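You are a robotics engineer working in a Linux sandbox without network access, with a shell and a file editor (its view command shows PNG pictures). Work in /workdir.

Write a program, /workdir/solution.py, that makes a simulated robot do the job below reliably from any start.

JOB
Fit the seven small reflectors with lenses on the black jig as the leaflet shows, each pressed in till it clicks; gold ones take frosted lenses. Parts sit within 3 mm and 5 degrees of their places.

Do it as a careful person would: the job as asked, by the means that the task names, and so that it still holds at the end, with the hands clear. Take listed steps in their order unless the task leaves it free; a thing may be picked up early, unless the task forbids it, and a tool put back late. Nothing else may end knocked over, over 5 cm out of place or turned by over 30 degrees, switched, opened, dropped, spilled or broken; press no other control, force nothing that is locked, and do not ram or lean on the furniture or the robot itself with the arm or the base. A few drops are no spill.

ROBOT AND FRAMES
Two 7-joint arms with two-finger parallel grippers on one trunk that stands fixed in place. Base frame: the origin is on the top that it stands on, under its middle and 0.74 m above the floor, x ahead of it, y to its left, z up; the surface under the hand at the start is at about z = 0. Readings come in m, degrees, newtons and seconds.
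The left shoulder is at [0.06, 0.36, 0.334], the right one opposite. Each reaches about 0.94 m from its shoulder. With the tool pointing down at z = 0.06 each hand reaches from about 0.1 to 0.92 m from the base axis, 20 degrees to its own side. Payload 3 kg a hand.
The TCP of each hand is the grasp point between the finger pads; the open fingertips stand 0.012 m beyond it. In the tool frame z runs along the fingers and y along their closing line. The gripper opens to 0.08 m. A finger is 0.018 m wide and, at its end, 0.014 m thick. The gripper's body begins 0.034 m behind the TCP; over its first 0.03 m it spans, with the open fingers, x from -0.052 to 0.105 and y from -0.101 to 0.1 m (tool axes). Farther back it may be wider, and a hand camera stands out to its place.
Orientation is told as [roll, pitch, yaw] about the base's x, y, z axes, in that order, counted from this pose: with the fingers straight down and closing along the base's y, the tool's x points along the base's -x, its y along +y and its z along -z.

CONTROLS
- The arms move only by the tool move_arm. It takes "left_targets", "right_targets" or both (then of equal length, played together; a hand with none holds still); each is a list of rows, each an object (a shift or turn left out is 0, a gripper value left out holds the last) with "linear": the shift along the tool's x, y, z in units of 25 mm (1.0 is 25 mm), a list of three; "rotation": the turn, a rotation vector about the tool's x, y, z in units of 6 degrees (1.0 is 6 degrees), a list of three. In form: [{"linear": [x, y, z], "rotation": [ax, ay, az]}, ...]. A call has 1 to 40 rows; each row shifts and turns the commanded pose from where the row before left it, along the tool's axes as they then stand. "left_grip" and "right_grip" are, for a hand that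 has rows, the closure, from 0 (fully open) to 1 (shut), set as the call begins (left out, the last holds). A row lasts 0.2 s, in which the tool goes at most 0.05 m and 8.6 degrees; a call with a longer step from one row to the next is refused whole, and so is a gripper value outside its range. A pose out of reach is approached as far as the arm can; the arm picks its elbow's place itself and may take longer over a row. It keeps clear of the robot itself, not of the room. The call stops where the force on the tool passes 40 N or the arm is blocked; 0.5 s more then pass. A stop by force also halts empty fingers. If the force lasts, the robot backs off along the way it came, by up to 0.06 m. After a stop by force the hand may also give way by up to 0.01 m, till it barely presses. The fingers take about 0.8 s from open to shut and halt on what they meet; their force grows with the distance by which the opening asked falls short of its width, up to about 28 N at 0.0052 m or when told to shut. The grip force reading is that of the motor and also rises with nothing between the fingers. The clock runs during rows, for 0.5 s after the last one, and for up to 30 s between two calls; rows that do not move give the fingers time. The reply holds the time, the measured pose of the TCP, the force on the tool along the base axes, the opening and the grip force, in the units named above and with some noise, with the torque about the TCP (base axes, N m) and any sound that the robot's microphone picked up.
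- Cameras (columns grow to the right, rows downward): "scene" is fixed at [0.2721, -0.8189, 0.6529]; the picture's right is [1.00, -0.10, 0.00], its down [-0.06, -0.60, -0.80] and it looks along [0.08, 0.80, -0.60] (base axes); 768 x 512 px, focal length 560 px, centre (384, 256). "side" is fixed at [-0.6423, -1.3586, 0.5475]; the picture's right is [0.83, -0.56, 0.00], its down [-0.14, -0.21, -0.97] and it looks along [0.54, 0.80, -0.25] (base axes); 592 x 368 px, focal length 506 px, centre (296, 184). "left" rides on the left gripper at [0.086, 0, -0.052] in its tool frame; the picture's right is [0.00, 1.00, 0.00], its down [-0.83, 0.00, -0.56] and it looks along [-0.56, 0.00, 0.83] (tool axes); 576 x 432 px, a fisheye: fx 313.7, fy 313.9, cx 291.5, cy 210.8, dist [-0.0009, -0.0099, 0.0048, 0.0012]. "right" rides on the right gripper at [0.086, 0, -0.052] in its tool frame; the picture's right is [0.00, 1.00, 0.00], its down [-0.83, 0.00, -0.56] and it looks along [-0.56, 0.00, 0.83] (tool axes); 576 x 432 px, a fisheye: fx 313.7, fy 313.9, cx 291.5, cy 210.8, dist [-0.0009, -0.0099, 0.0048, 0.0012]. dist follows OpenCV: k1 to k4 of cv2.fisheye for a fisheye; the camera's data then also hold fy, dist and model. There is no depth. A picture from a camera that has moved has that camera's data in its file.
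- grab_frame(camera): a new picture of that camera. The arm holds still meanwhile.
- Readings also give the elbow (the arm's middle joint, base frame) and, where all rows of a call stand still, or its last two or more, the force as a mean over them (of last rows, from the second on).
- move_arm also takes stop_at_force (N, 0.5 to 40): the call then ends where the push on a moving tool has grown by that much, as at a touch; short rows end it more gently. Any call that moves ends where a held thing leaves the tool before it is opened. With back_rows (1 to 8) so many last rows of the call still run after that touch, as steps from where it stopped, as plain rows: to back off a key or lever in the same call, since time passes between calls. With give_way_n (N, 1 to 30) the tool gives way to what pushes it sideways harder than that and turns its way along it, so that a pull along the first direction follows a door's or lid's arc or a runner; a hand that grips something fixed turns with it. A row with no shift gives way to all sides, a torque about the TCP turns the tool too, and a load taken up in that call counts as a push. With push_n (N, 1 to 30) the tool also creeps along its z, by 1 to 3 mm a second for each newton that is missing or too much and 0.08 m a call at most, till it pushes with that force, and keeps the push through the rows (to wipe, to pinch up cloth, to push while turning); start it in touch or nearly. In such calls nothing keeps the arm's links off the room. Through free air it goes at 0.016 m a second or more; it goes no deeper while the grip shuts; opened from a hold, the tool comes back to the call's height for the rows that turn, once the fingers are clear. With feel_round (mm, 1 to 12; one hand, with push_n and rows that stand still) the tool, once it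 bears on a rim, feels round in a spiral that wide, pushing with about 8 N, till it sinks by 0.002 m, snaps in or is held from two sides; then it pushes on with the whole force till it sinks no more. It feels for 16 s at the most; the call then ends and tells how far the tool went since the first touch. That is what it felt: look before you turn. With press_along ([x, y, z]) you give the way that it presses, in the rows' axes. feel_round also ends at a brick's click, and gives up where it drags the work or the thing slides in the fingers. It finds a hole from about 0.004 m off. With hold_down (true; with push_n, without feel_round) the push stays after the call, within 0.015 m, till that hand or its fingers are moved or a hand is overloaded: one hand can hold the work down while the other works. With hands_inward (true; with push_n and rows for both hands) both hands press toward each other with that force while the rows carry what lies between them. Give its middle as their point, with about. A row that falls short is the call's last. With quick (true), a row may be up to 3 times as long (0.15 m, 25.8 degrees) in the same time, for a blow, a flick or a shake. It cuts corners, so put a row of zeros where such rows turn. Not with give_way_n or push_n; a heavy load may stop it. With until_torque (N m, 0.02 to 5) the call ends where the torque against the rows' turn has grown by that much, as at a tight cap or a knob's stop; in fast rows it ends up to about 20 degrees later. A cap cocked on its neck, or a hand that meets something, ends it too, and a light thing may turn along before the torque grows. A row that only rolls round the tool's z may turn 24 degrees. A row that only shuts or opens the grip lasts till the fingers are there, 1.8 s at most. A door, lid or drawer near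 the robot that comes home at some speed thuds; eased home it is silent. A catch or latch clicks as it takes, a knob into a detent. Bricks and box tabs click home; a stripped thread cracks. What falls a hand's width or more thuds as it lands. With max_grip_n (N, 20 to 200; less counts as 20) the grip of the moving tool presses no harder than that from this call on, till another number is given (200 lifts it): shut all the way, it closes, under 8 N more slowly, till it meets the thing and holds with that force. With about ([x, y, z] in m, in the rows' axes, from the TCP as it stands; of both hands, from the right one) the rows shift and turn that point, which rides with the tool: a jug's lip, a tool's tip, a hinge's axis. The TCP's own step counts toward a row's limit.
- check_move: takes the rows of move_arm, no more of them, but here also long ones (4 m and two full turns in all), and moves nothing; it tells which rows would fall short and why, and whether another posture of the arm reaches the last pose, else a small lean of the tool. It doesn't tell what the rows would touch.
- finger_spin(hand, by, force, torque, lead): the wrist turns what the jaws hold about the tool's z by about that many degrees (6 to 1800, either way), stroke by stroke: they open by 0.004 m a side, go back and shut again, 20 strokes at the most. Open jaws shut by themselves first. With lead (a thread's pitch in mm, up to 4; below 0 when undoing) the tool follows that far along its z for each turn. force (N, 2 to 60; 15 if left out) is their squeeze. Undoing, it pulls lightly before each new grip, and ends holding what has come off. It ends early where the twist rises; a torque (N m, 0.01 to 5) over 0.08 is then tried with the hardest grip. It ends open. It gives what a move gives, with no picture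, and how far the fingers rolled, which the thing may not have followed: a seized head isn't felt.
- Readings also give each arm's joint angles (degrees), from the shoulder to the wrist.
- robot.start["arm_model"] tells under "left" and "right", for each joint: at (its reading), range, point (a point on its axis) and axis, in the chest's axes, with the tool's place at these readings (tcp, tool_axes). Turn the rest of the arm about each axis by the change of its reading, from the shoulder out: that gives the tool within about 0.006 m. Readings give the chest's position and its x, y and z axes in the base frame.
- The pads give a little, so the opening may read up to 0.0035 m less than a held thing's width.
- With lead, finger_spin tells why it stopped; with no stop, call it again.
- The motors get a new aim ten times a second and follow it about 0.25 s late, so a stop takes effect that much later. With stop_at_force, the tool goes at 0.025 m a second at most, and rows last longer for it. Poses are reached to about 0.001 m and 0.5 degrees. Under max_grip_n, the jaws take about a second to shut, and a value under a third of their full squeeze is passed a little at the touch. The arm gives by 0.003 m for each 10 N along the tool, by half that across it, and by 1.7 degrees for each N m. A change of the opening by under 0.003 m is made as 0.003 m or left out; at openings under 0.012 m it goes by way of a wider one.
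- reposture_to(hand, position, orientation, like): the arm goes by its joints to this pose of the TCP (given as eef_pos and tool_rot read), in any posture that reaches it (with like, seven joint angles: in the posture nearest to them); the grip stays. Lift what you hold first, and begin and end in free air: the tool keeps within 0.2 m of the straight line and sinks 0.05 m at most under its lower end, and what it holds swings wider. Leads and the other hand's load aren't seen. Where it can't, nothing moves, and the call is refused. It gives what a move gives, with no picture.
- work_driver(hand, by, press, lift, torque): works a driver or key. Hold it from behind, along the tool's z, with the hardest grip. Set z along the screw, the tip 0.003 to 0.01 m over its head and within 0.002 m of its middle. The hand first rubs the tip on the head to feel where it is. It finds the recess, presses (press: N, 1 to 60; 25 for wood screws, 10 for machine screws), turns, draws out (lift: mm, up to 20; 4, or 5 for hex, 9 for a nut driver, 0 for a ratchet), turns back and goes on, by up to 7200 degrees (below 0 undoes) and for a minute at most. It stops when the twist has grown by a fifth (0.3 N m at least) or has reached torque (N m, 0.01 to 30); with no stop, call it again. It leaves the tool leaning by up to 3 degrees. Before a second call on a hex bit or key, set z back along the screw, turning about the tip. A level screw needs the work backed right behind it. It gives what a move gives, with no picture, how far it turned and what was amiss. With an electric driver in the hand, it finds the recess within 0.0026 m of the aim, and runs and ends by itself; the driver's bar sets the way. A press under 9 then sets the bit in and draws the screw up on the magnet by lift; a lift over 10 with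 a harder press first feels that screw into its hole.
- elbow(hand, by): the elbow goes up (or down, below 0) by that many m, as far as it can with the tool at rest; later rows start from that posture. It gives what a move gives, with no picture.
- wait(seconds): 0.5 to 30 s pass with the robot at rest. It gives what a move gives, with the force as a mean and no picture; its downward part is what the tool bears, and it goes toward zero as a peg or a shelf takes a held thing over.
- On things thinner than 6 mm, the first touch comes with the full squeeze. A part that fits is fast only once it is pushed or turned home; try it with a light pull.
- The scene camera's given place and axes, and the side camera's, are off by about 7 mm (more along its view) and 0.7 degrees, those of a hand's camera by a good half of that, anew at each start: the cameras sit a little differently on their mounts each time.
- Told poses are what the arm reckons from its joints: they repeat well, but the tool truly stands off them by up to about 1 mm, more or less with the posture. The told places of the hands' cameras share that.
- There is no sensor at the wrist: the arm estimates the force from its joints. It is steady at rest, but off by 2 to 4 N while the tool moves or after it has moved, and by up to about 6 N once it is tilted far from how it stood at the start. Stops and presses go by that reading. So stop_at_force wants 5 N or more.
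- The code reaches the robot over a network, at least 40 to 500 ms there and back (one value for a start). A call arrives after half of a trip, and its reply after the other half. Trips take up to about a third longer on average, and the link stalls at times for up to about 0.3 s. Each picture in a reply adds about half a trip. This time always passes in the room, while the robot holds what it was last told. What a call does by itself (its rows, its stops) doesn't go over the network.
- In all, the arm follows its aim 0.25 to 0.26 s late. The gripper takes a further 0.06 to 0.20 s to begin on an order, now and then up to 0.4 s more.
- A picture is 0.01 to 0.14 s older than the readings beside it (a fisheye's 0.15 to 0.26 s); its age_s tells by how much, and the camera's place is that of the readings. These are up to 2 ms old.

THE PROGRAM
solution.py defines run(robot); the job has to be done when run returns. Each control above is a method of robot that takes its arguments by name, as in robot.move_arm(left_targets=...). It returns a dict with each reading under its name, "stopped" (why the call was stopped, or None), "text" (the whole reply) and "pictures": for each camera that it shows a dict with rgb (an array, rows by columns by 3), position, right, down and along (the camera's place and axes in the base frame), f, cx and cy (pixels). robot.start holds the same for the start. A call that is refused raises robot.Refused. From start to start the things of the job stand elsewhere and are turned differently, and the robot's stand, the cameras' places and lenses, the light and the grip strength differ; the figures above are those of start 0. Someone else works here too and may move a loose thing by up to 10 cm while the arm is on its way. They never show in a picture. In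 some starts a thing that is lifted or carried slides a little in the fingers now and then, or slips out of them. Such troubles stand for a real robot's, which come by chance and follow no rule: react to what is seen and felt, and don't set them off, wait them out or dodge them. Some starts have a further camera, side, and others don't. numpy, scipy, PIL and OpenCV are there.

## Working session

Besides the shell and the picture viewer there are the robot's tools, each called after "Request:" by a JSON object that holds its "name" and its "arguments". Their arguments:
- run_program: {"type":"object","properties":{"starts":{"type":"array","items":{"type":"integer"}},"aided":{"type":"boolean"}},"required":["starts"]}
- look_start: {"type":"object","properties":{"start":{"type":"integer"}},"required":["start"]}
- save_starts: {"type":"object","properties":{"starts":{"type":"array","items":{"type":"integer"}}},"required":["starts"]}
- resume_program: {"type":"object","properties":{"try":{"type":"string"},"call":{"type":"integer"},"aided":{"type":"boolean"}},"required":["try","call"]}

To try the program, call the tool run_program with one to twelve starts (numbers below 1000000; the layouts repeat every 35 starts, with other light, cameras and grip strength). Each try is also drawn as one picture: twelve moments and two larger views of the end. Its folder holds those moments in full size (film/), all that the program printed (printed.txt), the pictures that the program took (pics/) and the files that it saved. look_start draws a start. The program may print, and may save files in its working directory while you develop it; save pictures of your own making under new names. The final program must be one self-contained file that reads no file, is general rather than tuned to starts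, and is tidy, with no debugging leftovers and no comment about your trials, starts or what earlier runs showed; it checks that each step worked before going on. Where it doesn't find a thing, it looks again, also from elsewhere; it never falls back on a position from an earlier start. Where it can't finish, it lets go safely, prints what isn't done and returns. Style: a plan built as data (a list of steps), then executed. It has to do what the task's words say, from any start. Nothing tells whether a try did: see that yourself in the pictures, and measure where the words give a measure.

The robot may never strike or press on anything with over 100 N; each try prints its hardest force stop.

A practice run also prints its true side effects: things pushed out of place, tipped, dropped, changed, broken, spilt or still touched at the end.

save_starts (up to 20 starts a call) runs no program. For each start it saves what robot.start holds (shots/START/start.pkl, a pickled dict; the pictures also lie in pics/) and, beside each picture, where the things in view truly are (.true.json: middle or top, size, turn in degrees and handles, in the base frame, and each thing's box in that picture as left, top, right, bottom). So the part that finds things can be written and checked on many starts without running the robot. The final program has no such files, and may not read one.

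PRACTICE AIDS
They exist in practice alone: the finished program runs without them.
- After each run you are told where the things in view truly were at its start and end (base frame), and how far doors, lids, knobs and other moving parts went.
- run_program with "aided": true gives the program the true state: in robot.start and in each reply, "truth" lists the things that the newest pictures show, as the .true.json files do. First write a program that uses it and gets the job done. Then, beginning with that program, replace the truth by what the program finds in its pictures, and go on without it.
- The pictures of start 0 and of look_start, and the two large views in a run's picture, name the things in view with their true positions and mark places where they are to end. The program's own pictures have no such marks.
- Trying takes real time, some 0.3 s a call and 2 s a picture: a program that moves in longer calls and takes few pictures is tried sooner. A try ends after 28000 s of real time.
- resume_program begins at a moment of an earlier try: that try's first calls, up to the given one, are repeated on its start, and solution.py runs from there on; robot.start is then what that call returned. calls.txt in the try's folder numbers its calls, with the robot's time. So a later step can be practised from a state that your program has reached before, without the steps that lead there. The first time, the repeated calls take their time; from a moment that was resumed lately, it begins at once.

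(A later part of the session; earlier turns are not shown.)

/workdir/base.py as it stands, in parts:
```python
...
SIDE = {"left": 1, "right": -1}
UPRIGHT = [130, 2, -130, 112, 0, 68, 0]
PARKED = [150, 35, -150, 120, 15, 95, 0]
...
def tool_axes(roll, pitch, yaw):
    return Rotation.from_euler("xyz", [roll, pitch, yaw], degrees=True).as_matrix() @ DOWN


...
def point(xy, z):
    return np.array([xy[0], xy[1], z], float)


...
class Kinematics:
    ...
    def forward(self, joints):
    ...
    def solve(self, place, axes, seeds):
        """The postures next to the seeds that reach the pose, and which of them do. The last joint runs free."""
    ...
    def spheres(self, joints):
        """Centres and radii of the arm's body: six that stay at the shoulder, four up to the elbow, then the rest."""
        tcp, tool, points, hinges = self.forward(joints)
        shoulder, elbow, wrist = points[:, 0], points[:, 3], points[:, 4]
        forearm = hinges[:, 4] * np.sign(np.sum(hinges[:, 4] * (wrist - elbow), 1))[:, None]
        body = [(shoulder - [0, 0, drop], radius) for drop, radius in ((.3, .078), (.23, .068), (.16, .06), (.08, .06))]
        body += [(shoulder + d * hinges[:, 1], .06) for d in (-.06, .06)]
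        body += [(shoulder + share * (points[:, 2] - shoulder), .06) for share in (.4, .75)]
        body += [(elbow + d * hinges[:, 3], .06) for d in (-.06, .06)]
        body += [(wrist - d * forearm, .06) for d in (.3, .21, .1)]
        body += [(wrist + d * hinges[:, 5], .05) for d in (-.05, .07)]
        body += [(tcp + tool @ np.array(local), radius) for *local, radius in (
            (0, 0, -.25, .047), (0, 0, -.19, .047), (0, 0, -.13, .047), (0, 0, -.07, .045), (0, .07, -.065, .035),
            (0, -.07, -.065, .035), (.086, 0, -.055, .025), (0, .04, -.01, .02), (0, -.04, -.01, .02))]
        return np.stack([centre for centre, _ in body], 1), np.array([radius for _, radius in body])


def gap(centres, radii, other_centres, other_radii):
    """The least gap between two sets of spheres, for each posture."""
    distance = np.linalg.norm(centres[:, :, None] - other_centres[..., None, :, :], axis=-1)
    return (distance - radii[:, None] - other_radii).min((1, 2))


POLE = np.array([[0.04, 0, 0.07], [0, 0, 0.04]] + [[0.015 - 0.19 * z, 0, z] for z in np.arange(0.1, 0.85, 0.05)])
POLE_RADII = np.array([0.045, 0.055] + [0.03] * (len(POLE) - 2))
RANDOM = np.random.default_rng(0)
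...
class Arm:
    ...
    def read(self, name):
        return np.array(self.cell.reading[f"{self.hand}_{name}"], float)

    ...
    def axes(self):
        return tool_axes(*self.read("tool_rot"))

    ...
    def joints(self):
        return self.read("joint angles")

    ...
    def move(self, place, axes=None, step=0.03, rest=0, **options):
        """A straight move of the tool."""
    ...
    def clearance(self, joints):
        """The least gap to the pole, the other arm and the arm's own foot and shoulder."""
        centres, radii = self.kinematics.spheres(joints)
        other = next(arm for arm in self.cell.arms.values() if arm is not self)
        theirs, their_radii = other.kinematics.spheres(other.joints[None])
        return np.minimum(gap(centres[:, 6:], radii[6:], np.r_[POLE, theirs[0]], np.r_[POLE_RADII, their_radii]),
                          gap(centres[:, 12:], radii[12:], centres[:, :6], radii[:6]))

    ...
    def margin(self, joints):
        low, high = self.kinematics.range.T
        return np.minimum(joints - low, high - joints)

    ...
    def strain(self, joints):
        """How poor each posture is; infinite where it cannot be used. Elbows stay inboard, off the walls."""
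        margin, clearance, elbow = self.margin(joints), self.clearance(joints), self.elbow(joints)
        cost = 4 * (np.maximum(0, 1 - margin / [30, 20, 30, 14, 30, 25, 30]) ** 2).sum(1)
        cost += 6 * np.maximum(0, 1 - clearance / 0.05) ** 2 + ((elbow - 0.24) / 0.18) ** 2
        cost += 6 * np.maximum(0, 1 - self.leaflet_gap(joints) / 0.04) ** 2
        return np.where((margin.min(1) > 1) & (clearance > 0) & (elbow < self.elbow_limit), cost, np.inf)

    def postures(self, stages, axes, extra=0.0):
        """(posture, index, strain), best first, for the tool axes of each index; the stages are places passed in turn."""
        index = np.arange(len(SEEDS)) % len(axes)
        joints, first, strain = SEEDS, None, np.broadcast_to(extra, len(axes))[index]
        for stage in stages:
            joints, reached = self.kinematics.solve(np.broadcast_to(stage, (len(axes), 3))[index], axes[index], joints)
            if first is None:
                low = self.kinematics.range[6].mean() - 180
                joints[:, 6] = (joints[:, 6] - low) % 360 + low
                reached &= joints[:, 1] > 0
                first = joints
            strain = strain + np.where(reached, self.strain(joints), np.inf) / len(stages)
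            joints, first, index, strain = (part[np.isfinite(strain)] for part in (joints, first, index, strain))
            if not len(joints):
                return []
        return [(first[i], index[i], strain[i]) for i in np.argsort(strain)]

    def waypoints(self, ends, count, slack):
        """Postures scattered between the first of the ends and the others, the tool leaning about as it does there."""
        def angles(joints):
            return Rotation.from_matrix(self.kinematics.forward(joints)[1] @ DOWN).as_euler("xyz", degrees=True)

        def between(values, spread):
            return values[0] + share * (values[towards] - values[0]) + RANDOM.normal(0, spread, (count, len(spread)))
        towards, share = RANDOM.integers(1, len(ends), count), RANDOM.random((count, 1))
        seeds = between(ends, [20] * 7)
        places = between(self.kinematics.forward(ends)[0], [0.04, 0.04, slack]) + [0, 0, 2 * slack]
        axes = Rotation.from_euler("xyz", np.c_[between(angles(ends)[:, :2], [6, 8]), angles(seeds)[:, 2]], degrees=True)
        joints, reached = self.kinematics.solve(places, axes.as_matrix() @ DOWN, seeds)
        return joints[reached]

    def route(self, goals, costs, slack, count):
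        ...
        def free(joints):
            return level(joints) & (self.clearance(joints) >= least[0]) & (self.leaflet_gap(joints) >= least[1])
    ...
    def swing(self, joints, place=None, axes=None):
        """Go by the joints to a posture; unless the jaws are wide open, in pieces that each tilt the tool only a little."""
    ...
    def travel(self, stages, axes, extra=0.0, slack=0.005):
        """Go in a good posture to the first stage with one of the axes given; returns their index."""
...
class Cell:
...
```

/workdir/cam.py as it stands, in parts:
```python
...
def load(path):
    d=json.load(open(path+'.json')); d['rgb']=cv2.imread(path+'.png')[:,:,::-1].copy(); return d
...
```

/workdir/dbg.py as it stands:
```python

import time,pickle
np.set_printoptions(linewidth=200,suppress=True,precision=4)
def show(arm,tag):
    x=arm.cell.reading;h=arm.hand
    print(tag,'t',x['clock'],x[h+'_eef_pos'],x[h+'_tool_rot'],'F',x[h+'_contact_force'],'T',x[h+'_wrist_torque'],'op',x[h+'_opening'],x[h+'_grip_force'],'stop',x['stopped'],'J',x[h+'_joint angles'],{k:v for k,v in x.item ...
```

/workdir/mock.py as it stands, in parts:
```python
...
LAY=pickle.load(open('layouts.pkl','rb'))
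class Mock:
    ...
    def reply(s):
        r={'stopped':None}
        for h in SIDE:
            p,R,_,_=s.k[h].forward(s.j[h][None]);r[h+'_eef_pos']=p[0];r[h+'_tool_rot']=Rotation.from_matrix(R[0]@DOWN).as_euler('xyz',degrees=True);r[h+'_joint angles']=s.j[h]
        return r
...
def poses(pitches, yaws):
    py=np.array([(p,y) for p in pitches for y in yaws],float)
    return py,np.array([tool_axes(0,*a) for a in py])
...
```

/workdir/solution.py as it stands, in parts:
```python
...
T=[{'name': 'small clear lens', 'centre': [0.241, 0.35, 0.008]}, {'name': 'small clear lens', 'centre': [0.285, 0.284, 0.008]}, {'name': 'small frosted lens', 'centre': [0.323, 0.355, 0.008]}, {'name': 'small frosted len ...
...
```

View /workdir/v/a.png

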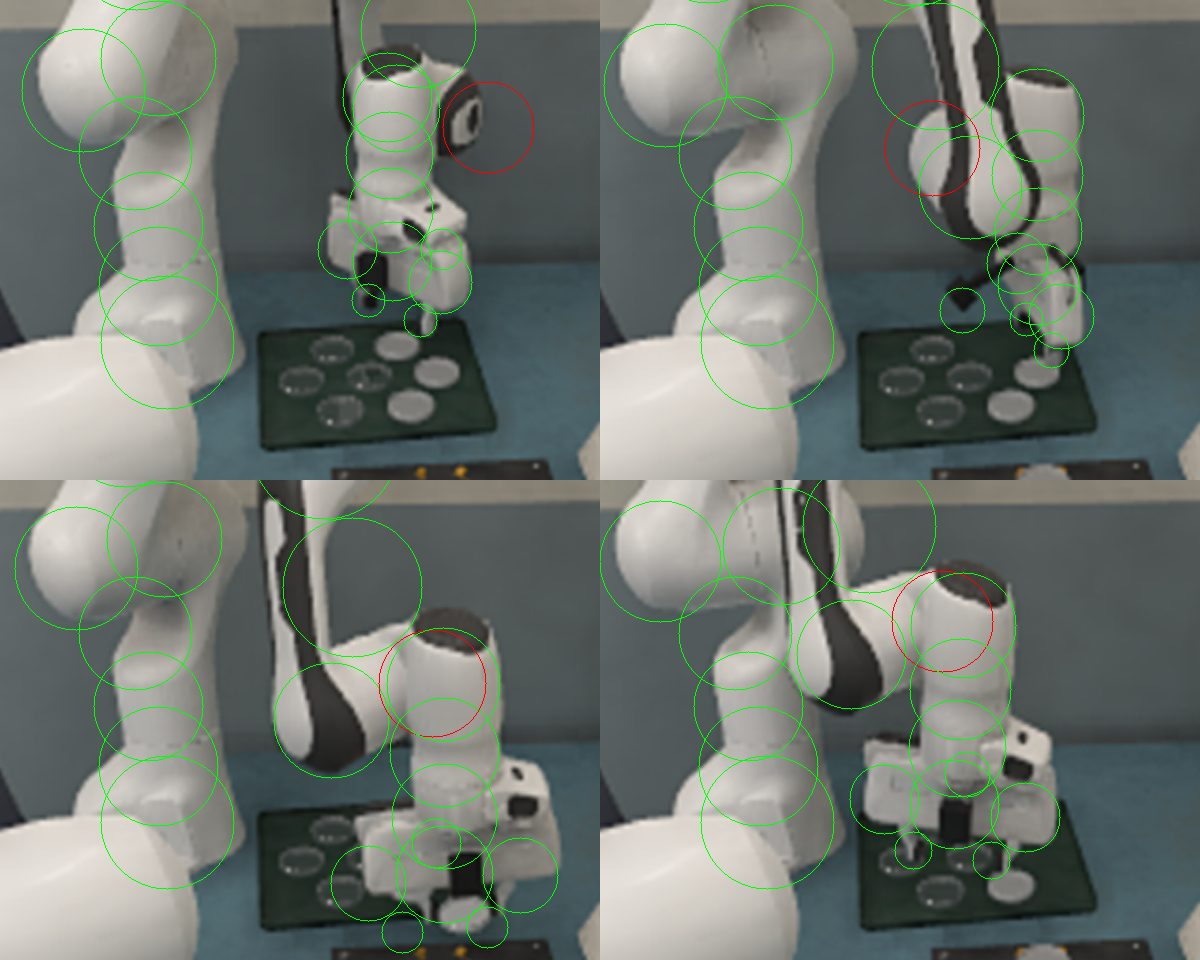

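```bash
cd /workdir && python3 - <<'EOF'
s=open('base.py').read()
s=s.replace('''        body += [(wrist - d * forearm, .06) for d in (.3, .21, .1)]
        body += [(wrist + d * hinges[:, 5], .05) for d in (-.05, .07)]
''','''        body += [(wrist - back * forearm + aside * hinges[:, 5], radius) for back, aside, radius in (
            (.3, 0, .06), (.22, 0, .06), (.17, -.055, .045), (.11, -.075, .04), (.05, -.075, .04), (0, -.065, .05),
            (0, .01, .05))]
''')
open('base.py','w').write(s)
EOF
cat > t6.py <<'EOF'
from mock import *
r=Mock(0);c=Cell(r);a=c.arms['left'];a.jig=LAY[0]['jig'];c.arms['right'].swing(PARKED);k=a.kinematics
log=pickle.load(open('runs/012_start0/legs.pkl','rb'))
log+=[(np.array(x,float),np.array(y,float),res,np.array(y)) for x,y,res in (([31,19,-42,153,-133,-17,-10],[42,9,-42,167,-62,-5,-24],-1),([31,19,-42,153,-133,-17,-10],[14,3,-9,169,-55,5,-32],-1),([18,13,-19,158,-115,-13,-23],[19,17,21,150,-25,15,-27],-1),([32,19,-43,154,-131,-17,-12],[25,18,-11,152,-78,-1,-20],-1),([71,7,-14,161,-4,17,-31],[86,17,-78,164,-124,-14,13],-1),([71,7,-14,161,-4,17,-31],[86,7,-88,170,-123,2,38],-1),([71,7,-14,161,-4,17,-31],[91,7,-55,167,-110,-4,-14],-1),([69,-3,-30,173,-5,16,-57],[6,13,28,168,121,-15,-163],-1),([71,7,-14,161,-4,17,-31],[69,-3,-30,173,-5,16,-57],1),([32,19,-43,154,-131,-17,-12],[39,12,-42,164,-79,-8,-21],1))]
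o=[]
for j,g,res,got in log:
    leg=np.linspace(j,g,25);cl=a.clearance(leg);q=leg[cl.argmin()];C,R=k.spheres(q[None]);D=np.linalg.norm(C[0,12:,None]-C[0,None,:6],axis=-1)-R[12:,None]-R[:6];i=np.unravel_index(D.argmin(),D.shape)
    o.append((cl.min(),f'{res:5.1f} {q.round().astype(int)} {cl.min():.3f} ends {cl[0]:.3f} {cl[-1]:.3f} {i[0]+12} {i[1]} {D.min():.3f}',res))
o.sort()
for n,x in enumerate(o):
    if n<32 or x[2]<0: print(x[1])
EOF
python3 t6.py
```

```text
 -1.0 [  84    7  -79  169 -108    4   29] 0.000 ends 0.091 0.008 14 5 0.000
 -1.0 [ 74  18 -83 164 -98 -20 -87] 0.018 ends 0.164 0.018 13 5 0.018
 -1.0 [ 74  18 -83 164 -98 -20 -87] 0.018 ends 0.195 0.018 13 5 0.018
 -1.0 [  91    7  -55  167 -110   -4  -14] 0.019 ends 0.091 0.019 13 5 0.019
 -1.0 [   6   13   28  168  121  -15 -163] 0.022 ends 0.085 0.022 22 1 0.022
  3.2 [ 132   46 -101  160   64   58  -32] 0.024 ends 0.044 0.048 16 5 0.118
  6.3 [ 90  13 -60 164 -97  -6 -51] 0.027 ends 0.027 0.078 13 5 0.027
 -1.0 [  84   15  -67  164 -104   -9    6] 0.027 ends 0.091 0.036 13 5 0.027
  3.2 [ 129   46 -104  163   56   58  -10] 0.027 ends 0.068 0.037 16 5 0.098
  2.9 [ 131   47 -108  167   60   58   23] 0.028 ends 0.060 0.046 16 5 0.080
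  3.6 [ 128   47 -108  167   56   58  -11] 0.030 ends 0.072 0.037 16 5 0.081
  3.5 [  87   12  -57  164 -100   -5  -48] 0.032 ends 0.178 0.032 13 5 0.032
  2.7 [ 123   48 -106  166   56   59  -26] 0.034 ends 0.035 0.056 16 5 0.086
  1.9 [ 135   44 -104  162   56   55  -19] 0.036 ends 0.057 0.051 16 5 0.108
  2.3 [ 120   50 -107  167   56   62  -40] 0.036 ends 0.036 0.094 16 5 0.081
  2.7 [ 129   39  -85  164   70   39 -146] 0.037 ends 0.057 0.046 16 5 0.090
  2.1 [ 135   43 -103  160   56   54  -62] 0.038 ends 0.055 0.060 16 5 0.115
  4.7 [ 14   4  15 169 -76  10 -45] 0.043 ends 0.105 0.043 13 4 0.043
  1.5 [ 118   50 -108  167   59   64  -15] 0.044 ends 0.044 0.048 16 5 0.080
  2.5 [ 16   4  13 169 -76  10 -45] 0.046 ends 0.046 0.178 13 4 0.046
  3.6 [ 19   2  -3 171 136   3  30] 0.046 ends 0.046 0.178 17 5 0.046
  7.4 [  24    7  -31  165 -112   -2   -6] 0.047 ends 0.058 0.078 13 5 0.047
  3.0 [  30   10  -36  165 -119   -6  -57] 0.047 ends 0.051 0.082 13 5 0.047
  2.8 [146  45 -94 153  63  52 -89] 0.048 ends 0.149 0.048 16 5 0.153
  1.8 [ 120   48 -111  169   63   63   11] 0.048 ends 0.048 0.076 16 5 0.071
  2.3 [ 141   42 -106  162   54   53  -55] 0.048 ends 0.055 0.056 16 5 0.106
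  2.0 [ 147   50 -104  166   66   54   13] 0.048 ends 0.048 0.160 16 5 0.081
  2.5 [ 137   40 -103  161   59   47   42] 0.048 ends 0.048 0.066 16 5 0.109
  1.5 [ 136   43 -115  170   50   57  -28] 0.049 ends 0.049 0.077 16 5 0.070
  3.8 [-28   2  85 166 124  -8  82] 0.049 ends 0.163 0.049 17 4 0.049
  4.7 [  42    8  -38  163 -113    2  -45] 0.050 ends 0.056 0.166 13 5 0.050
  2.7 [140  39 -89 169  66  42 -70] 0.050 ends 0.060 0.053 16 5 0.064
 -1.0 [ 40  11 -42 165 -74  -7 -22] 0.051 ends 0.109 0.053 13 5 0.051
 -1.0 [ 21  10 -23 162 -88  -4 -23] 0.071 ends 0.109 0.073 13 5 0.071
 -1.0 [  18   13  -19  158 -115  -13  -23] 0.093 ends 0.093 0.164 13 5 0.093
 -1.0 [  31   19  -38  154 -122  -14  -13] 0.101 ends 0.102 0.134 13 5 0.101
```

```bash
cd /workdir && python3 - <<'EOF'
s=open('base.py').read()
s=s.replace('''"""The least gap to the pole, the other arm and the arm's own foot and shoulder."""''','''"""The gap to the pole, the other arm and the arm's own foot and shoulder, less what the robot keeps free."""''')
s=s.replace("gap(centres[:, 12:], radii[12:], centres[:, :6], radii[:6]))","gap(centres[:, 12:], radii[12:], centres[:, :6], radii[:6])) - 0.03")
s=s.replace("POLE_RADII = np.array([0.045, 0.055] + [0.03] * (len(POLE) - 2))","POLE_RADII = np.array([0.04, 0.05] + [0.025] * (len(POLE) - 2))")
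s=s.replace("1 - clearance / 0.05","1 - clearance / 0.03")
open('base.py','w').write(s)
EOF
cat > t6.py <<'EOF'
from mock import *
for n in map(int,sys.argv[1:]):
    r=Mock(n);c=Cell(r);jig=LAY[n]['jig'];T=LAY[n]['things']
    for a in c.arms.values(): a.jig=jig;a.swing(PARKED)
    c.arms['right'].elbow_limit=0.6;c.arms['left'].elbow_limit=max(0.38,jig[1]+0.4)
    out=[]
    for key,zh,zg in (('lens',0.055,0.0175),('refl',0.10,0.044)):
        for t in T:
            if key in t['name'] and 'small' in t['name']:
                py,ax=poses([0,10,20],np.arange(-180,180,15));o=[]
                for a in c.arms.values():
                    op=a.postures([point(t['centre'],zh),point(t['centre'],zg)],ax,py[:,0]/20)
                    o.append((op[0][2],py[op[0][1],0]) if op else (99,0))
                near=0 if key=='lens' else 1
                if o[near][0]>3: out.append(f"{key[0]}{np.round(t['centre'][:2],2)} {o[near][0]:.1f}/{o[near][1]:.0f} other {o[1-near][0]:.1f}/{o[1-near][1]:.0f};")
    print(n,*out,flush=True)
EOF
export OMP_NUM_THREADS=1; (python3 t6.py $(seq 0 2 34) > m0.txt &) ; python3 t6.py $(seq 1 2 34) > m1.txt; sleep 12; cat m0.txt m1.txt
```

```text
Traceback (most recent call last):
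Traceback (most recent call last):
  File "/workdir/t6.py", line 4, in <module>
    for a in c.arms.values(): a.jig=jig;a.swing(PARKED)
                                        ~~~~~~~^^^^^^^^
  File "/workdir/t6.py", line 4, in <module>
    for a in c.arms.values(): a.jig=jig;a.swing(PARKED)
                                        ~~~~~~~^^^^^^^^
  File "/workdir/base.py", line 407, in swing
    if self.read("opening") < 0.079 and np.linalg.norm(tools[i + 1, 2] - tools[stops[-1], 2]) > 0.1:
       ~~~~~~~~~^^^^^^^^^^^
  File "/workdir/base.py", line 257, in read
    return np.array(self.cell.reading[f"{self.hand}_{name}"], float)
                    ~~~~~~~~~~~~~~~~~^^^^^^^^^^^^^^^^^^^^^^^
  File "/workdir/base.py", line 407, in swing
    if self.read("opening") < 0.079 and np.linalg.norm(tools[i + 1, 2] - tools[stops[-1], 2]) > 0.1:
       ~~~~~~~~~^^^^^^^^^^^
  File "/workdir/base.py", line 257, in read
    return np.array(self.cell.reading[f"{self.hand}_{name}"], float)
                    ~~~~~~~~~~~~~~~~~^^^^^^^^^^^^^^^^^^^^^^^
KeyError: 'right_opening'
KeyError: 'right_opening'
```

```bash
cd /workdir && sed -i "s/r={'stopped':None}/r={'stopped':None,'left_opening':0.08,'right_opening':0.08}/" mock.py
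export OMP_NUM_THREADS=1; (python3 t6.py $(seq 0 2 34) > m0.txt &) ; python3 t6.py $(seq 1 2 34) > m1.txt; sleep 12; cat m0.txt m1.txt
```

```text
0 r[ 0.26 -0.32] 3.5/0 other 1.5/20;
2 r[ 0.23 -0.35] 7.5/10 other 7.2/20;
4
6
8 r[ 0.25 -0.32] 4.7/10 other 2.2/20;
10 r[ 0.21 -0.23] 3.7/0 other 0.5/10; r[ 0.25 -0.3 ] 4.2/10 other 0.9/0;
12
14 l[0.21 0.3 ] 3.2/0 other 99.0/0; r[ 0.24 -0.31] 5.5/10 other 2.2/20;
16 r[ 0.23 -0.29] 6.8/10 other 1.7/20; r[ 0.25 -0.36] 4.4/10 other 3.1/20;
18
20 r[ 0.23 -0.33] 99.0/0 other 3.4/20;
22 l[0.21 0.32] 4.8/0 other 99.0/0; r[ 0.21 -0.29] 99.0/0 other 4.3/20; r[ 0.25 -0.36] 4.5/10 other 4.3/20;
24 r[ 0.24 -0.29] 4.5/10 other 0.8/0;
26 r[ 0.2 -0.3] 99.0/0 other 99.0/0; r[ 0.24 -0.37] 7.1/10 other 7.3/20;
28 r[ 0.25 -0.35] 4.3/10 other 3.8/20;
30 r[ 0.22 -0.26] 5.9/10 other 0.7/10;
32 r[ 0.23 -0.29] 6.4/10 other 1.6/20; r[ 0.25 -0.36] 4.5/10 other 3.0/20;
34 l[0.21 0.45] 3.0/0 other 99.0/0;
1
3 r[ 0.21 -0.3 ] 99.0/0 other 5.2/20; r[ 0.26 -0.35] 3.7/0 other 2.1/20;
5
7 r[ 0.21 -0.26] 5.0/10 other 1.2/20;
9 r[ 0.26 -0.3 ] 3.5/0 other 0.6/0;
11
13
15 l[0.21 0.41] 3.9/0 other 6.9/20;
17 r[ 0.25 -0.3 ] 3.7/10 other 0.6/0;
19
21
23 r[ 0.2  -0.34] 99.0/0 other 99.0/0; r[ 0.24 -0.27] 4.8/10 other 0.8/10; r[ 0.23 -0.41] 8.0/20 other 6.2/20;
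25 r[ 0.21 -0.32] 99.0/0 other 6.1/20; r[ 0.24 -0.4 ] 8.1/20 other 4.5/20;
27 r[ 0.22 -0.33] 99.0/0 other 5.1/20; r[ 0.25 -0.4 ] 6.8/10 other 3.3/20;
29 r[ 0.23 -0.31] 99.0/0 other 2.8/20;
31 r[ 0.24 -0.32] 5.8/10 other 2.6/20;
33
```

```bash
cd /workdir && cat > test2.py <<'EOF'

def run(robot):
    cell=Cell(robot);L,R=cell.arms['left'],cell.arms['right'];R.elbow_limit=0.6
    for a in (L,R):
        a.move(point(a.place,0.36));a.move(np.array([0.6,0.34*a.side,0.36]),tool_axes(0,0,0));a.swing(UPRIGHT);a.swing(PARKED)
        a.jig=np.array([0.305,-0.07,0.012,0])
    a=R
    a.travel([np.array([0.33,-0.3,0.14])],poses([0,10],[-30,0,30])[1],slack=0.02);show(a,'at')
    log=[]
    for x in (0.25,0.225,0.195):
      for z in (0.044,0.1):
        for pitch in (0,15):
          line=''
          for yaw in range(-180,180,30):
            ax=tool_axes(0,pitch,yaw);p=np.array([x,-0.341,z])
            row={'linear':(a.axes.T@(p-a.place)/0.025).tolist(),'rotation':(Rotation.from_matrix(a.axes.T@ax).as_rotvec(degrees=True)/6).tolist()}
            r=robot.check_move(right_targets=[row]);log.append((x,z,pitch,yaw,r['text'] if isinstance(r,dict) else r))
    for l in log: print(*l)
EOF
cat base.py dbg.py common.py test2.py > solution.py
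```

```text
(no output)
```

Request:
{"name": "run_program", "arguments": {"starts": [23]}}

```text
start 23: the program crashed; ended at 27 s after 8 calls; force stops 0; side effects: none; picture: runs/014_start23/film.png
truly, at the start (base frame, m): small clear lens middle [0.248, 0.316, 0.008], turned -96.0 degrees; small clear lens middle [0.28, 0.245, 0.008], turned -96.0 degrees; small frosted lens middle [0.329, 0.309, 0.008], turned -96.0 degrees; small frosted lens middle [0.362, 0.236, 0.008], turned -96.0 degrees; small frosted lens middle [0.315, 0.173, 0.008], turned -96.0 degrees; small clear lens middle [0.199, 0.254, 0.008], turned -96.0 degrees; small clear lens middle [0.233, 0.18, 0.008], turned -96.0 degrees; small silver reflector middle [0.318, -0.274, 0.021], turned -91.0 degrees; small silver reflector middle [0.195, -0.341, 0.021], turned -91.0 degrees; small gold reflector middle [0.236, -0.274, 0.021], turned -91.0 degrees; small gold reflector middle [0.277, -0.343, 0.021], turned -91.0 degrees; small gold reflector middle [0.233, -0.409, 0.021], turned -91.0 degrees; small silver reflector middle [0.359, -0.342, 0.021], turned -91.0 degrees; small silver reflector middle [0.316, -0.409, 0.021], turned -91.0 degrees; lens fitting leaflet middle [0.573, -0.087, 0.133], turned -89.0 degrees; maroon tray middle [0.276, -0.343, 0.006], turned -91.0 degrees
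truly, at the end (base frame, m): small clear lens middle [0.248, 0.316, 0.008], turned -96.0 degrees; small clear lens middle [0.28, 0.245, 0.008], turned -96.0 degrees; small frosted lens middle [0.329, 0.309, 0.008], turned -96.0 degrees; small frosted lens middle [0.362, 0.236, 0.008], turned -96.0 degrees; small frosted lens middle [0.315, 0.173, 0.008], turned -96.0 degrees; small clear lens middle [0.199, 0.254, 0.008], turned -96.0 degrees; small clear lens middle [0.233, 0.18, 0.008], turned -96.0 degrees; small silver reflector middle [0.318, -0.274, 0.021], turned -91.0 degrees; small silver reflector middle [0.195, -0.341, 0.021], turned -91.0 degrees; small gold reflector middle [0.236, -0.274, 0.021], turned -91.0 degrees; small gold reflector middle [0.277, -0.343, 0.021], turned -91.0 degrees; small gold reflector middle [0.233, -0.409, 0.021], turned -91.0 degrees; small silver reflector middle [0.359, -0.342, 0.021], turned -91.0 degrees; small silver reflector middle [0.316, -0.409, 0.021], turned -91.0 degrees; lens fitting leaflet middle [0.573, -0.087, 0.133], turned -89.0 degrees
Traceback (most recent call last):
  File "solution.py", line 489, in run
    a.move(point(a.place,0.36));a.move(np.array([0.6,0.34*a.side,0.36]),tool_axes(0,0,0));a.swing(UPRIGHT);a.swing(PARKED)
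                                                                                                           ~~~~~~~^^^^^^^^
  File "solution.py", line 414, in swing
    raise Trouble(reply["stopped"])
<run_path>.Trouble: stopped (right hand): the arm was blocked (hand on something outside); the commanded pose is now the measured one
```

```bash
cd /workdir && cat runs/014_start23/calls.txt; cat > t5.py <<'EOF'
from mock import *
r=Mock(23);k=r.k['right']
p,t,q,_=k.forward(np.linspace(UPRIGHT,PARKED,9));print(p)
p,t,q,_=k.forward(np.linspace([4,-2,-2,117,0,65,2],UPRIGHT,9));print(p)
EOF
python3 t5.py
```

```text
1 1.3 s move_arm
2 3.2 s move_arm
3 7.8 s reposture_to
4 14.7 s reposture_to
5 16.4 s move_arm
6 18.9 s move_arm
7 23.4 s reposture_to
8 26.9 s reposture_to
[[ 0.616 -0.359  0.388]
 [ 0.597 -0.351  0.401]
 [ 0.576 -0.342  0.416]
 [ 0.555 -0.333  0.431]
 [ 0.532 -0.323  0.447]
 [ 0.509 -0.313  0.463]
 [ 0.484 -0.302  0.478]
 [ 0.458 -0.291  0.494]
 [ 0.431 -0.28   0.509]]
[[ 0.602 -0.341  0.358]
 [ 0.604 -0.344  0.357]
 [ 0.606 -0.346  0.356]
 [ 0.609 -0.348  0.356]
 [ 0.611 -0.35   0.357]
 [ 0.612 -0.353  0.361]
 [ 0.614 -0.355  0.368]
 [ 0.615 -0.357  0.377]
 [ 0.616 -0.359  0.388]]
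```

View /workdir/runs/014_start23/film.png

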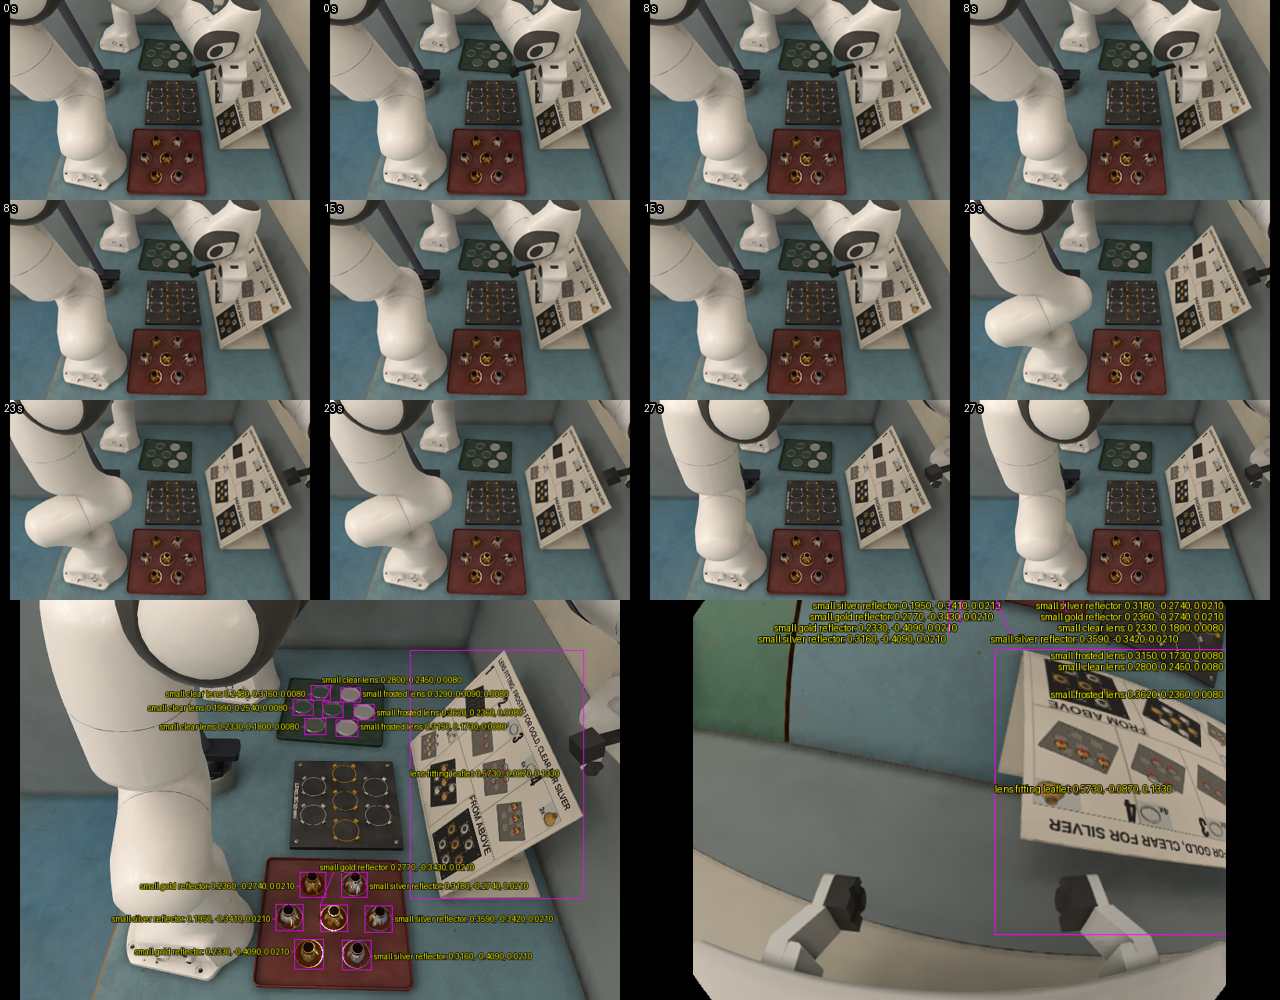

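```bash
cd /workdir && head -9 runs/008_start0/calls.txt; grep parked runs/008_start0/printed.txt | cut -c1-250; python3 - <<'EOF'
import json
d=json.load(open('/workdir/shots/23/pics/000_scene.json'));print({k:d[k] for k in ('position','along')})
EOF
```

```text
1 1.2 s move_arm
2 2.6 s move_arm
3 6.9 s reposture_to
4 13.5 s reposture_to
5 14.8 s move_arm
6 16.6 s move_arm
7 20.8 s reposture_to
8 27.6 s reposture_to
9 27.8 s grab_frame
parked t 13.5 [0.4311, 0.2798, 0.5088] [1.7, 3.8, 4.3] F [-0.7, -0.5, -0.5] T [0.13, -0.05, -0.05] op 0.08 0.2 stop None J [143.4, 37.3, -146.0, 119.7, 18.0, 96.2, -3.4] {}
parked t 27.6 [0.4311, -0.2801, 0.5091] [-1.8, 3.8, -4.5] F [0.9, 0.0, -1.0] T [0.05, 0.08, -0.11] op 0.08 0.1 stop None J [143.1, 37.4, -145.8, 119.6, 18.0, 96.3, -3.3] {}
{'position': [0.2502, -0.6818, 0.7834], 'along': [-0.0075, 0.6213, -0.7835]}
```

```bash
cd /workdir && cat > test3.py <<'EOF'

def run(robot):
    cell=Cell(robot);L,R=cell.arms['left'],cell.arms['right'];R.elbow_limit=0.6
    a=L
    a.move(point(a.place,0.36));a.move(np.array([0.6,0.34*a.side,0.36]),tool_axes(0,0,0));show(a,'ready')
    for j in (UPRIGHT,PARKED,[100,15,-100,115,14,70,0],[0,3,0,115,0,65,0],[60,10,-60,115,10,65,0],[120,20,-120,118,18,78,0],PARKED):
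        a.swing(j);show(a,str(j))
EOF
cat base.py dbg.py common.py test3.py > solution.py
```

```text
(no output)
```

Request:
{"name": "run_program", "arguments": {"starts": [0], "aided": true}}

```text
start 0: the program ran to its end; ended at 26 s after 9 calls; force stops 0; side effects: none; picture: runs/015_start0/film.png
truly, at the start (base frame, m): small clear lens middle [0.241, 0.35, 0.008], turned -86.0 degrees; small clear lens middle [0.285, 0.284, 0.008], turned -86.0 degrees; small frosted lens middle [0.323, 0.355, 0.008], turned -86.0 degrees; small frosted lens middle [0.368, 0.289, 0.008], turned -86.0 degrees; small frosted lens middle [0.331, 0.219, 0.008], turned -86.0 degrees; small clear lens middle [0.204, 0.28, 0.008], turned -86.0 degrees; small clear lens middle [0.249, 0.212, 0.008], turned -86.0 degrees; small silver reflector middle [0.389, -0.269, 0.021], turned -99.0 degrees; small silver reflector middle [0.258, -0.318, 0.021], turned -99.0 degrees; small gold reflector middle [0.309, -0.257, 0.021], turned -99.0 degrees; small gold reflector middle [0.339, -0.331, 0.021], turned -99.0 degrees; small gold reflector middle [0.286, -0.389, 0.021], turned -99.0 degrees; small silver reflector middle [0.42, -0.342, 0.021], turned -99.0 degrees; small silver reflector middle [0.368, -0.402, 0.021], turned -99.0 degrees; lens fitting leaflet middle [0.612, -0.092, 0.133], turned -88.0 degrees; dark green tray middle [0.286, 0.284, 0.006], turned -86.0 degrees
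truly, at the end (base frame, m): small clear lens middle [0.241, 0.35, 0.008], turned -86.0 degrees; small clear lens middle [0.285, 0.284, 0.008], turned -86.0 degrees; small frosted lens middle [0.323, 0.355, 0.008], turned -86.0 degrees; small frosted lens middle [0.368, 0.289, 0.008], turned -86.0 degrees; small frosted lens middle [0.331, 0.219, 0.008], turned -86.0 degrees; small clear lens middle [0.204, 0.28, 0.008], turned -86.0 degrees; small clear lens middle [0.249, 0.212, 0.008], turned -86.0 degrees; small silver reflector middle [0.389, -0.269, 0.021], turned -99.0 degrees; small silver reflector middle [0.258, -0.318, 0.021], turned -99.0 degrees; small gold reflector middle [0.309, -0.257, 0.021], turned -99.0 degrees; small gold reflector middle [0.339, -0.331, 0.021], turned -99.0 degrees; small gold reflector middle [0.286, -0.389, 0.021], turned -99.0 degrees; small silver reflector middle [0.42, -0.342, 0.021], turned -99.0 degrees; small silver reflector middle [0.368, -0.402, 0.021], turned -99.0 degrees; lens fitting leaflet middle [0.612, -0.092, 0.133], turned -88.0 degrees; maroon tray middle [0.338, -0.33, 0.006], turned -99.0 degrees
ready t 2.6 [0.6003, 0.3404, 0.3598] [-0.1, 0.1, -0.2] F [-0.1, -0.3, 0.2] T [0.21, 0.1, 0.14] op 0.08 0.2 stop None J [2.9, -2.3, -0.8, 117.1, 0.0, 65.3, 1.9] {}
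[130, 2, -130, 112, 0, 68, 0] t 6.9 [0.6171, 0.3585, 0.3881] [1.7, -1.2, -0.2] F [-0.5, -0.7, -0.8] T [0.05, 0.05, -0.04] op 0.08 0.1 stop None J [-60.4, -2.4, 60.3, 111.8, 0.4, 68.1, -0.5] {}
[150, 35, -150, 120, 15, 95, 0] t 13.5 [0.4311, 0.2798, 0.5088] [1.7, 3.8, 4.3] F [-0.7, -0.5, -0.5] T [0.13, -0.05, -0.05] op 0.08 0.2 stop None J [143.4, 37.3, -146.0, 119.7, 18.0, 96.2, -3.4] {}
[100, 15, -100, 115, 14, 70, 0] t 15.7 [0.5961, 0.3131, 0.3663] [2.0, 1.7, 5.7] F [0.5, 0.0, 0.3] T [-0.07, -0.04, 0.05] op 0.08 0.0 stop None J [98.6, 16.5, -99.1, 114.7, 15.3, 70.5, -0.9] {}
[0, 3, 0, 115, 0, 65, 0] t 19.3 [0.6135, 0.3599, 0.3269] [0.2, 3.0, 0.1] F [0.2, 0.4, -0.5] T [-0.06, -0.03, -0.01] op 0.08 0.1 stop None J [5.0, 2.9, -5.0, 115.0, 0.0, 65.0, 0.1] {}
[60, 10, -60, 115, 10, 65, 0] t 21.7 [0.6139, 0.334, 0.3055] [0.0, 4.6, 4.4] F [0.4, -0.4, 0.2] T [0.11, 0.12, 0.03] op 0.08 0.2 stop None J [57.3, 9.1, -57.0, 115.1, 8.9, 64.9, 0.6] {}
[120, 20, -120, 118, 18, 78, 0] t 24.2 [0.5469, 0.2943, 0.3952] [0.2, 4.9, 7.1] F [-0.2, -0.6, 0.0] T [0.1, 0.07, -0.06] op 0.08 0.1 stop None J [115.7, 22.9, -117.0, 117.8, 20.7, 79.1, -2.0] {}
[150, 35, -150, 120, 15, 95, 0] t 25.9 [0.4305, 0.2801, 0.5088] [1.8, 3.6, 4.4] F [0.0, 0.0, -0.4] T [0.2, -0.05, -0.06] op 0.08 0.0 stop None J [143.4, 37.5, -146.0, 119.8, 17.9, 96.1, -3.4] {}
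```

```bash
cd /workdir && python3 - <<'EOF'
s=open('base.py').read()
s=s.replace("UPRIGHT = [130, 2, -130, 112, 0, 68, 0]","UPRIGHT = [80, 14, -80, 115, 13, 68, 0]")
s=s.replace("reached &= joints[:, 1] > 0","reached &= joints[:, 1] > 5")
s=s.replace("return joints[reached]\n","return joints[reached & (joints[:, 1] > 5)]\n")
open('base.py','w').write(s)
EOF
cat > t5.py <<'EOF'
from mock import *
r=Mock(23);k=r.k['right']
p,t,q,_=k.forward(np.linspace(UPRIGHT,PARKED,5));print(p)
p,t,q,_=k.forward(np.linspace([4,-5,-2,117,0,67,2],UPRIGHT,7));print(p)
EOF
python3 t5.py; sed -i 's/np.array(\[0.6,0.34\*a.side,0.36\])/np.array([0.58,0.34*a.side,0.38])/' test2.py common.py; cat base.py dbg.py common.py test2.py > solution.py
```

```text
[[ 0.604 -0.323  0.323]
 [ 0.572 -0.316  0.347]
 [ 0.535 -0.303  0.394]
 [ 0.488 -0.289  0.452]
 [ 0.431 -0.28   0.509]]
[[ 0.593 -0.342  0.383]
 [ 0.596 -0.339  0.356]
 [ 0.598 -0.336  0.331]
 [ 0.599 -0.333  0.312]
 [ 0.6   -0.331  0.303]
 [ 0.602 -0.328  0.306]
 [ 0.604 -0.323  0.323]]
```

Request:
{"name": "run_program", "arguments": {"starts": [23], "aided": true}}

```text
start 23: the program ran to its end; ended at 80 s after 153 calls; force stops 0; side effects: none; picture: runs/016_start23/film.png
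truly, at the start (base frame, m): small clear lens middle [0.248, 0.316, 0.008], turned -96.0 degrees; small clear lens middle [0.28, 0.245, 0.008], turned -96.0 degrees; small frosted lens middle [0.329, 0.309, 0.008], turned -96.0 degrees; small frosted lens middle [0.362, 0.236, 0.008], turned -96.0 degrees; small frosted lens middle [0.315, 0.173, 0.008], turned -96.0 degrees; small clear lens middle [0.199, 0.254, 0.008], turned -96.0 degrees; small clear lens middle [0.233, 0.18, 0.008], turned -96.0 degrees; small silver reflector middle [0.318, -0.274, 0.021], turned -91.0 degrees; small silver reflector middle [0.195, -0.341, 0.021], turned -91.0 degrees; small gold reflector middle [0.236, -0.274, 0.021], turned -91.0 degrees; small gold reflector middle [0.277, -0.343, 0.021], turned -91.0 degrees; small gold reflector middle [0.233, -0.409, 0.021], turned -91.0 degrees; small silver reflector middle [0.359, -0.342, 0.021], turned -91.0 degrees; small silver reflector middle [0.316, -0.409, 0.021], turned -91.0 degrees; lens fitting leaflet middle [0.573, -0.087, 0.133], turned -89.0 degrees; maroon tray middle [0.276, -0.343, 0.006], turned -91.0 degrees
truly, at the end (base frame, m): small clear lens middle [0.248, 0.316, 0.008], turned -96.0 degrees; small clear lens middle [0.28, 0.245, 0.008], turned -96.0 degrees; small frosted lens middle [0.329, 0.309, 0.008], turned -96.0 degrees; small frosted lens middle [0.362, 0.236, 0.008], turned -96.0 degrees; small frosted lens middle [0.315, 0.173, 0.008], turned -96.0 degrees; small clear lens middle [0.199, 0.254, 0.008], turned -96.0 degrees; small clear lens middle [0.233, 0.18, 0.008], turned -96.0 degrees; small silver reflector middle [0.318, -0.274, 0.021], turned -91.0 degrees; small silver reflector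 middle [0.195, -0.341, 0.021], turned -91.0 degrees; small gold reflector middle [0.236, -0.274, 0.021], turned -91.0 degrees; small gold reflector middle [0.277, -0.343, 0.021], turned -91.0 degrees; small gold reflector middle [0.233, -0.409, 0.021], turned -91.0 degrees; small silver reflector middle [0.359, -0.342, 0.021], turned -91.0 degrees; small silver reflector middle [0.316, -0.409, 0.021], turned -91.0 degrees; maroon tray middle [0.276, -0.343, 0.006], turned -91.0 degrees; lens fitting leaflet middle [0.573, -0.087, 0.133], turned -89.0 degrees
 robot's body; short by 0.104 m and 128.0 degrees; no clear posture reaches the last pose from here; it does with the tool turned by [0.0, 30.0, 0.0] degrees about the base axes)
0.195 0.1 15 -150 right hand would fall short: row 1 (row 1: the arm would meet the robot's body; short by 0.109 m and 111.0 degrees; no clear posture reaches the last pose from here; it does with the tool turned by [-15.0, 26.0, 0.0] degrees about the base axes)
0.195 0.1 15 -120 right hand would fall short: row 1 (row 1: the arm would meet the robot's body; short by 0.106 m and 86.0 degrees; no clear posture reaches the last pose from here)
0.195 0.1 15 -90 right hand would fall short: row 1 (row 1: the arm would meet the robot's body; short by 0.102 m and 62.0 degrees; no clear posture reaches the last pose from here)
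0.195 0.1 15 -60 right hand would fall short: row 1 (row 1: the arm would meet the robot's body; short by 0.097 m and 40.0 degrees; no clear posture reaches the last pose from here)
0.195 0.1 15 -30 right hand would fall short: row 1 (row 1: the arm would meet the robot's body; short by 0.095 m and 19.0 degrees; no clear posture reaches the last pose from here; it does with the tool turned by [-13.0, 7.0, 4.0] degrees about the base axes)
0.195 0.1 15 0 right hand would fall short: row 1 (row 1: the arm would meet the robot's body; short by 0.09 m and 3.0 degrees; no clear posture reaches the last pose from here; it does with the tool turned by [-20.0, 21.0, 5.0] degrees about the base axes)
0.195 0.1 15 30 right hand would fall short: row 1 (row 1: joint 4 at its end (1 is at the shoulder); short by 0.084 m and 17.0 degrees; no clear posture reaches the last pose from here; it does with the tool turned by [13.0, 7.0, -4.0] degrees about the base axes)
0.195 0.1 15 60 right hand would fall short: row 1 (row 1: the arm would meet the robot's body; short by 0.087 m and 35.0 degrees; no clear posture reaches the last pose from here)
0.195 0.1 15 90 right hand would fall short: row 1 (row 1: the arm would meet the robot's body; short by 0.091 m and 56.0 degrees; no clear posture reaches the last pose from here)
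0.195 0.1 15 120 right hand would fall short: row 1 (row 1: the arm would meet the robot's body; short by 0.096 m and 79.0 degrees; no clear posture reaches the last pose from here)
0.195 0.1 15 150 right hand would fall short: row 1 (row 1: the arm would meet the robot's body; short by 0.1 m and 103.0 degrees; no clear posture reaches the last pose from here)
```

```bash
cd /workdir && python3 - <<'EOF'
import re,collections
d=collections.OrderedDict();ex=set()
for l in open('runs/016_start23/printed.txt'):
    m=re.match(r'(0\.\d+) (0\.\d+) (\d+) (-?\d+) (.*)',l)
    if not m: continue
    t=m[5];c='.' if 'no clear posture' in t else 'P' if 'posture' in t else 'Y'
    if c!='.' and len(ex)<3: ex.add(t)
    d.setdefault(m.group(1,2,3),[]).append(c)
for k,v in d.items(): print(k,' '.join(v))
print(ex)
EOF
cat > t6.py <<'EOF'
from mock import *
import base
r=Mock(23);c=Cell(r);jig=LAY[23]['jig']
for a in c.arms.values(): a.jig=jig;a.swing(PARKED)
a=c.arms['right'];k=a.kinematics
S=np.random.default_rng(0).uniform(*k.range.T,(3000,7))
for x in (0.25,0.225,0.195):
  for z in (0.044,0.1):
    for pitch in (0,15):
        o=[]
        for yaw in range(-180,180,30):
            J,ok=k.solve(np.array([x,-.341,z]),tool_axes(0,pitch,yaw)[None],S[:500]);J[:,6]=(J[:,6]+225)%360-225
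            J=J[ok&(a.margin(J).min(1)>=0)]
            o.append(int(1000*(a.clearance(J).max()+0.03)) if len(J) else -99)
        print(x,z,pitch,o)
EOF
python3 t6.py
```

```text
('0.25', '0.044', '0') P P P . . P . . P . . P
('0.25', '0.044', '15') . P . . P P Y P P . . P
('0.25', '0.1', '0') . . . . . . . . . . . .
('0.25', '0.1', '15') P . . . P P P P P . . .
('0.225', '0.044', '0') P P . . . . . . . . . P
('0.225', '0.044', '15') . . . . . . . . . . . .
('0.225', '0.1', '0') . . . . . . . . . . . .
('0.225', '0.1', '15') . . . . . P P P . . . .
('0.195', '0.044', '0') . . . . . . . . . . . .
('0.195', '0.044', '15') . . . . . . . . . . . .
('0.195', '0.1', '0') . . . . . . . . . . . .
('0.195', '0.1', '15') . . . . . . . . . . . .
{"right hand would fall short: row 1 (row 1: the arm would meet the robot's body; short by 0.068 m and 93.0 degrees; another posture of the arm reaches the last pose)", "right hand would fall short: row 1 (row 1: the arm would meet the robot's body; short by 0.077 m and 70.0 degrees; another posture of the arm reaches the last pose)", "right hand would fall short: row 1 (row 1: the arm would meet the robot's body; short by 0.077 m and 87.0 degrees; another posture of the arm reaches the last pose)"}
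0.25 0.044 0 [78, 71, 37, 18, 27, 38, 12, 25, 37, 18, 27, 57]
0.25 0.044 15 [-14, 31, 24, 17, 38, 48, 30, 39, 50, 22, 18, 39]
0.25 0.1 0 [25, 25, 25, 25, 25, 25, 22, 25, 25, 25, 25, 25]
0.25 0.1 15 [23, 2, 9, 25, 46, 55, 37, 46, 59, 30, 26, -1]
0.225 0.044 0 [53, 49, 14, -5, 2, 16, -11, 0, 14, -5, 2, 33]
0.225 0.044 15 [-99, -99, 0, -7, 13, 26, 6, 14, 29, -1, -6, -7]
0.225 0.1 0 [9, 9, 9, 2, 9, 9, -1, 6, 8, 2, 9, 9]
0.225 0.1 15 [-99, -99, -19, 0, 22, 33, 13, 21, 37, 7, -12, -99]
0.195 0.044 0 [23, 23, -10, -35, -26, -6, -40, -27, -10, -35, -26, 5]
0.195 0.044 15 [-99, -99, -99, -37, -14, 0, -22, -14, 4, -28, -36, -99]
0.195 0.1 0 [-5, 0, -2, -26, -18, 3, -29, -17, -10, -26, -18, 0]
0.195 0.1 15 [-99, -99, -99, -28, -5, 7, -16, -8, 13, -19, -36, -99]
```

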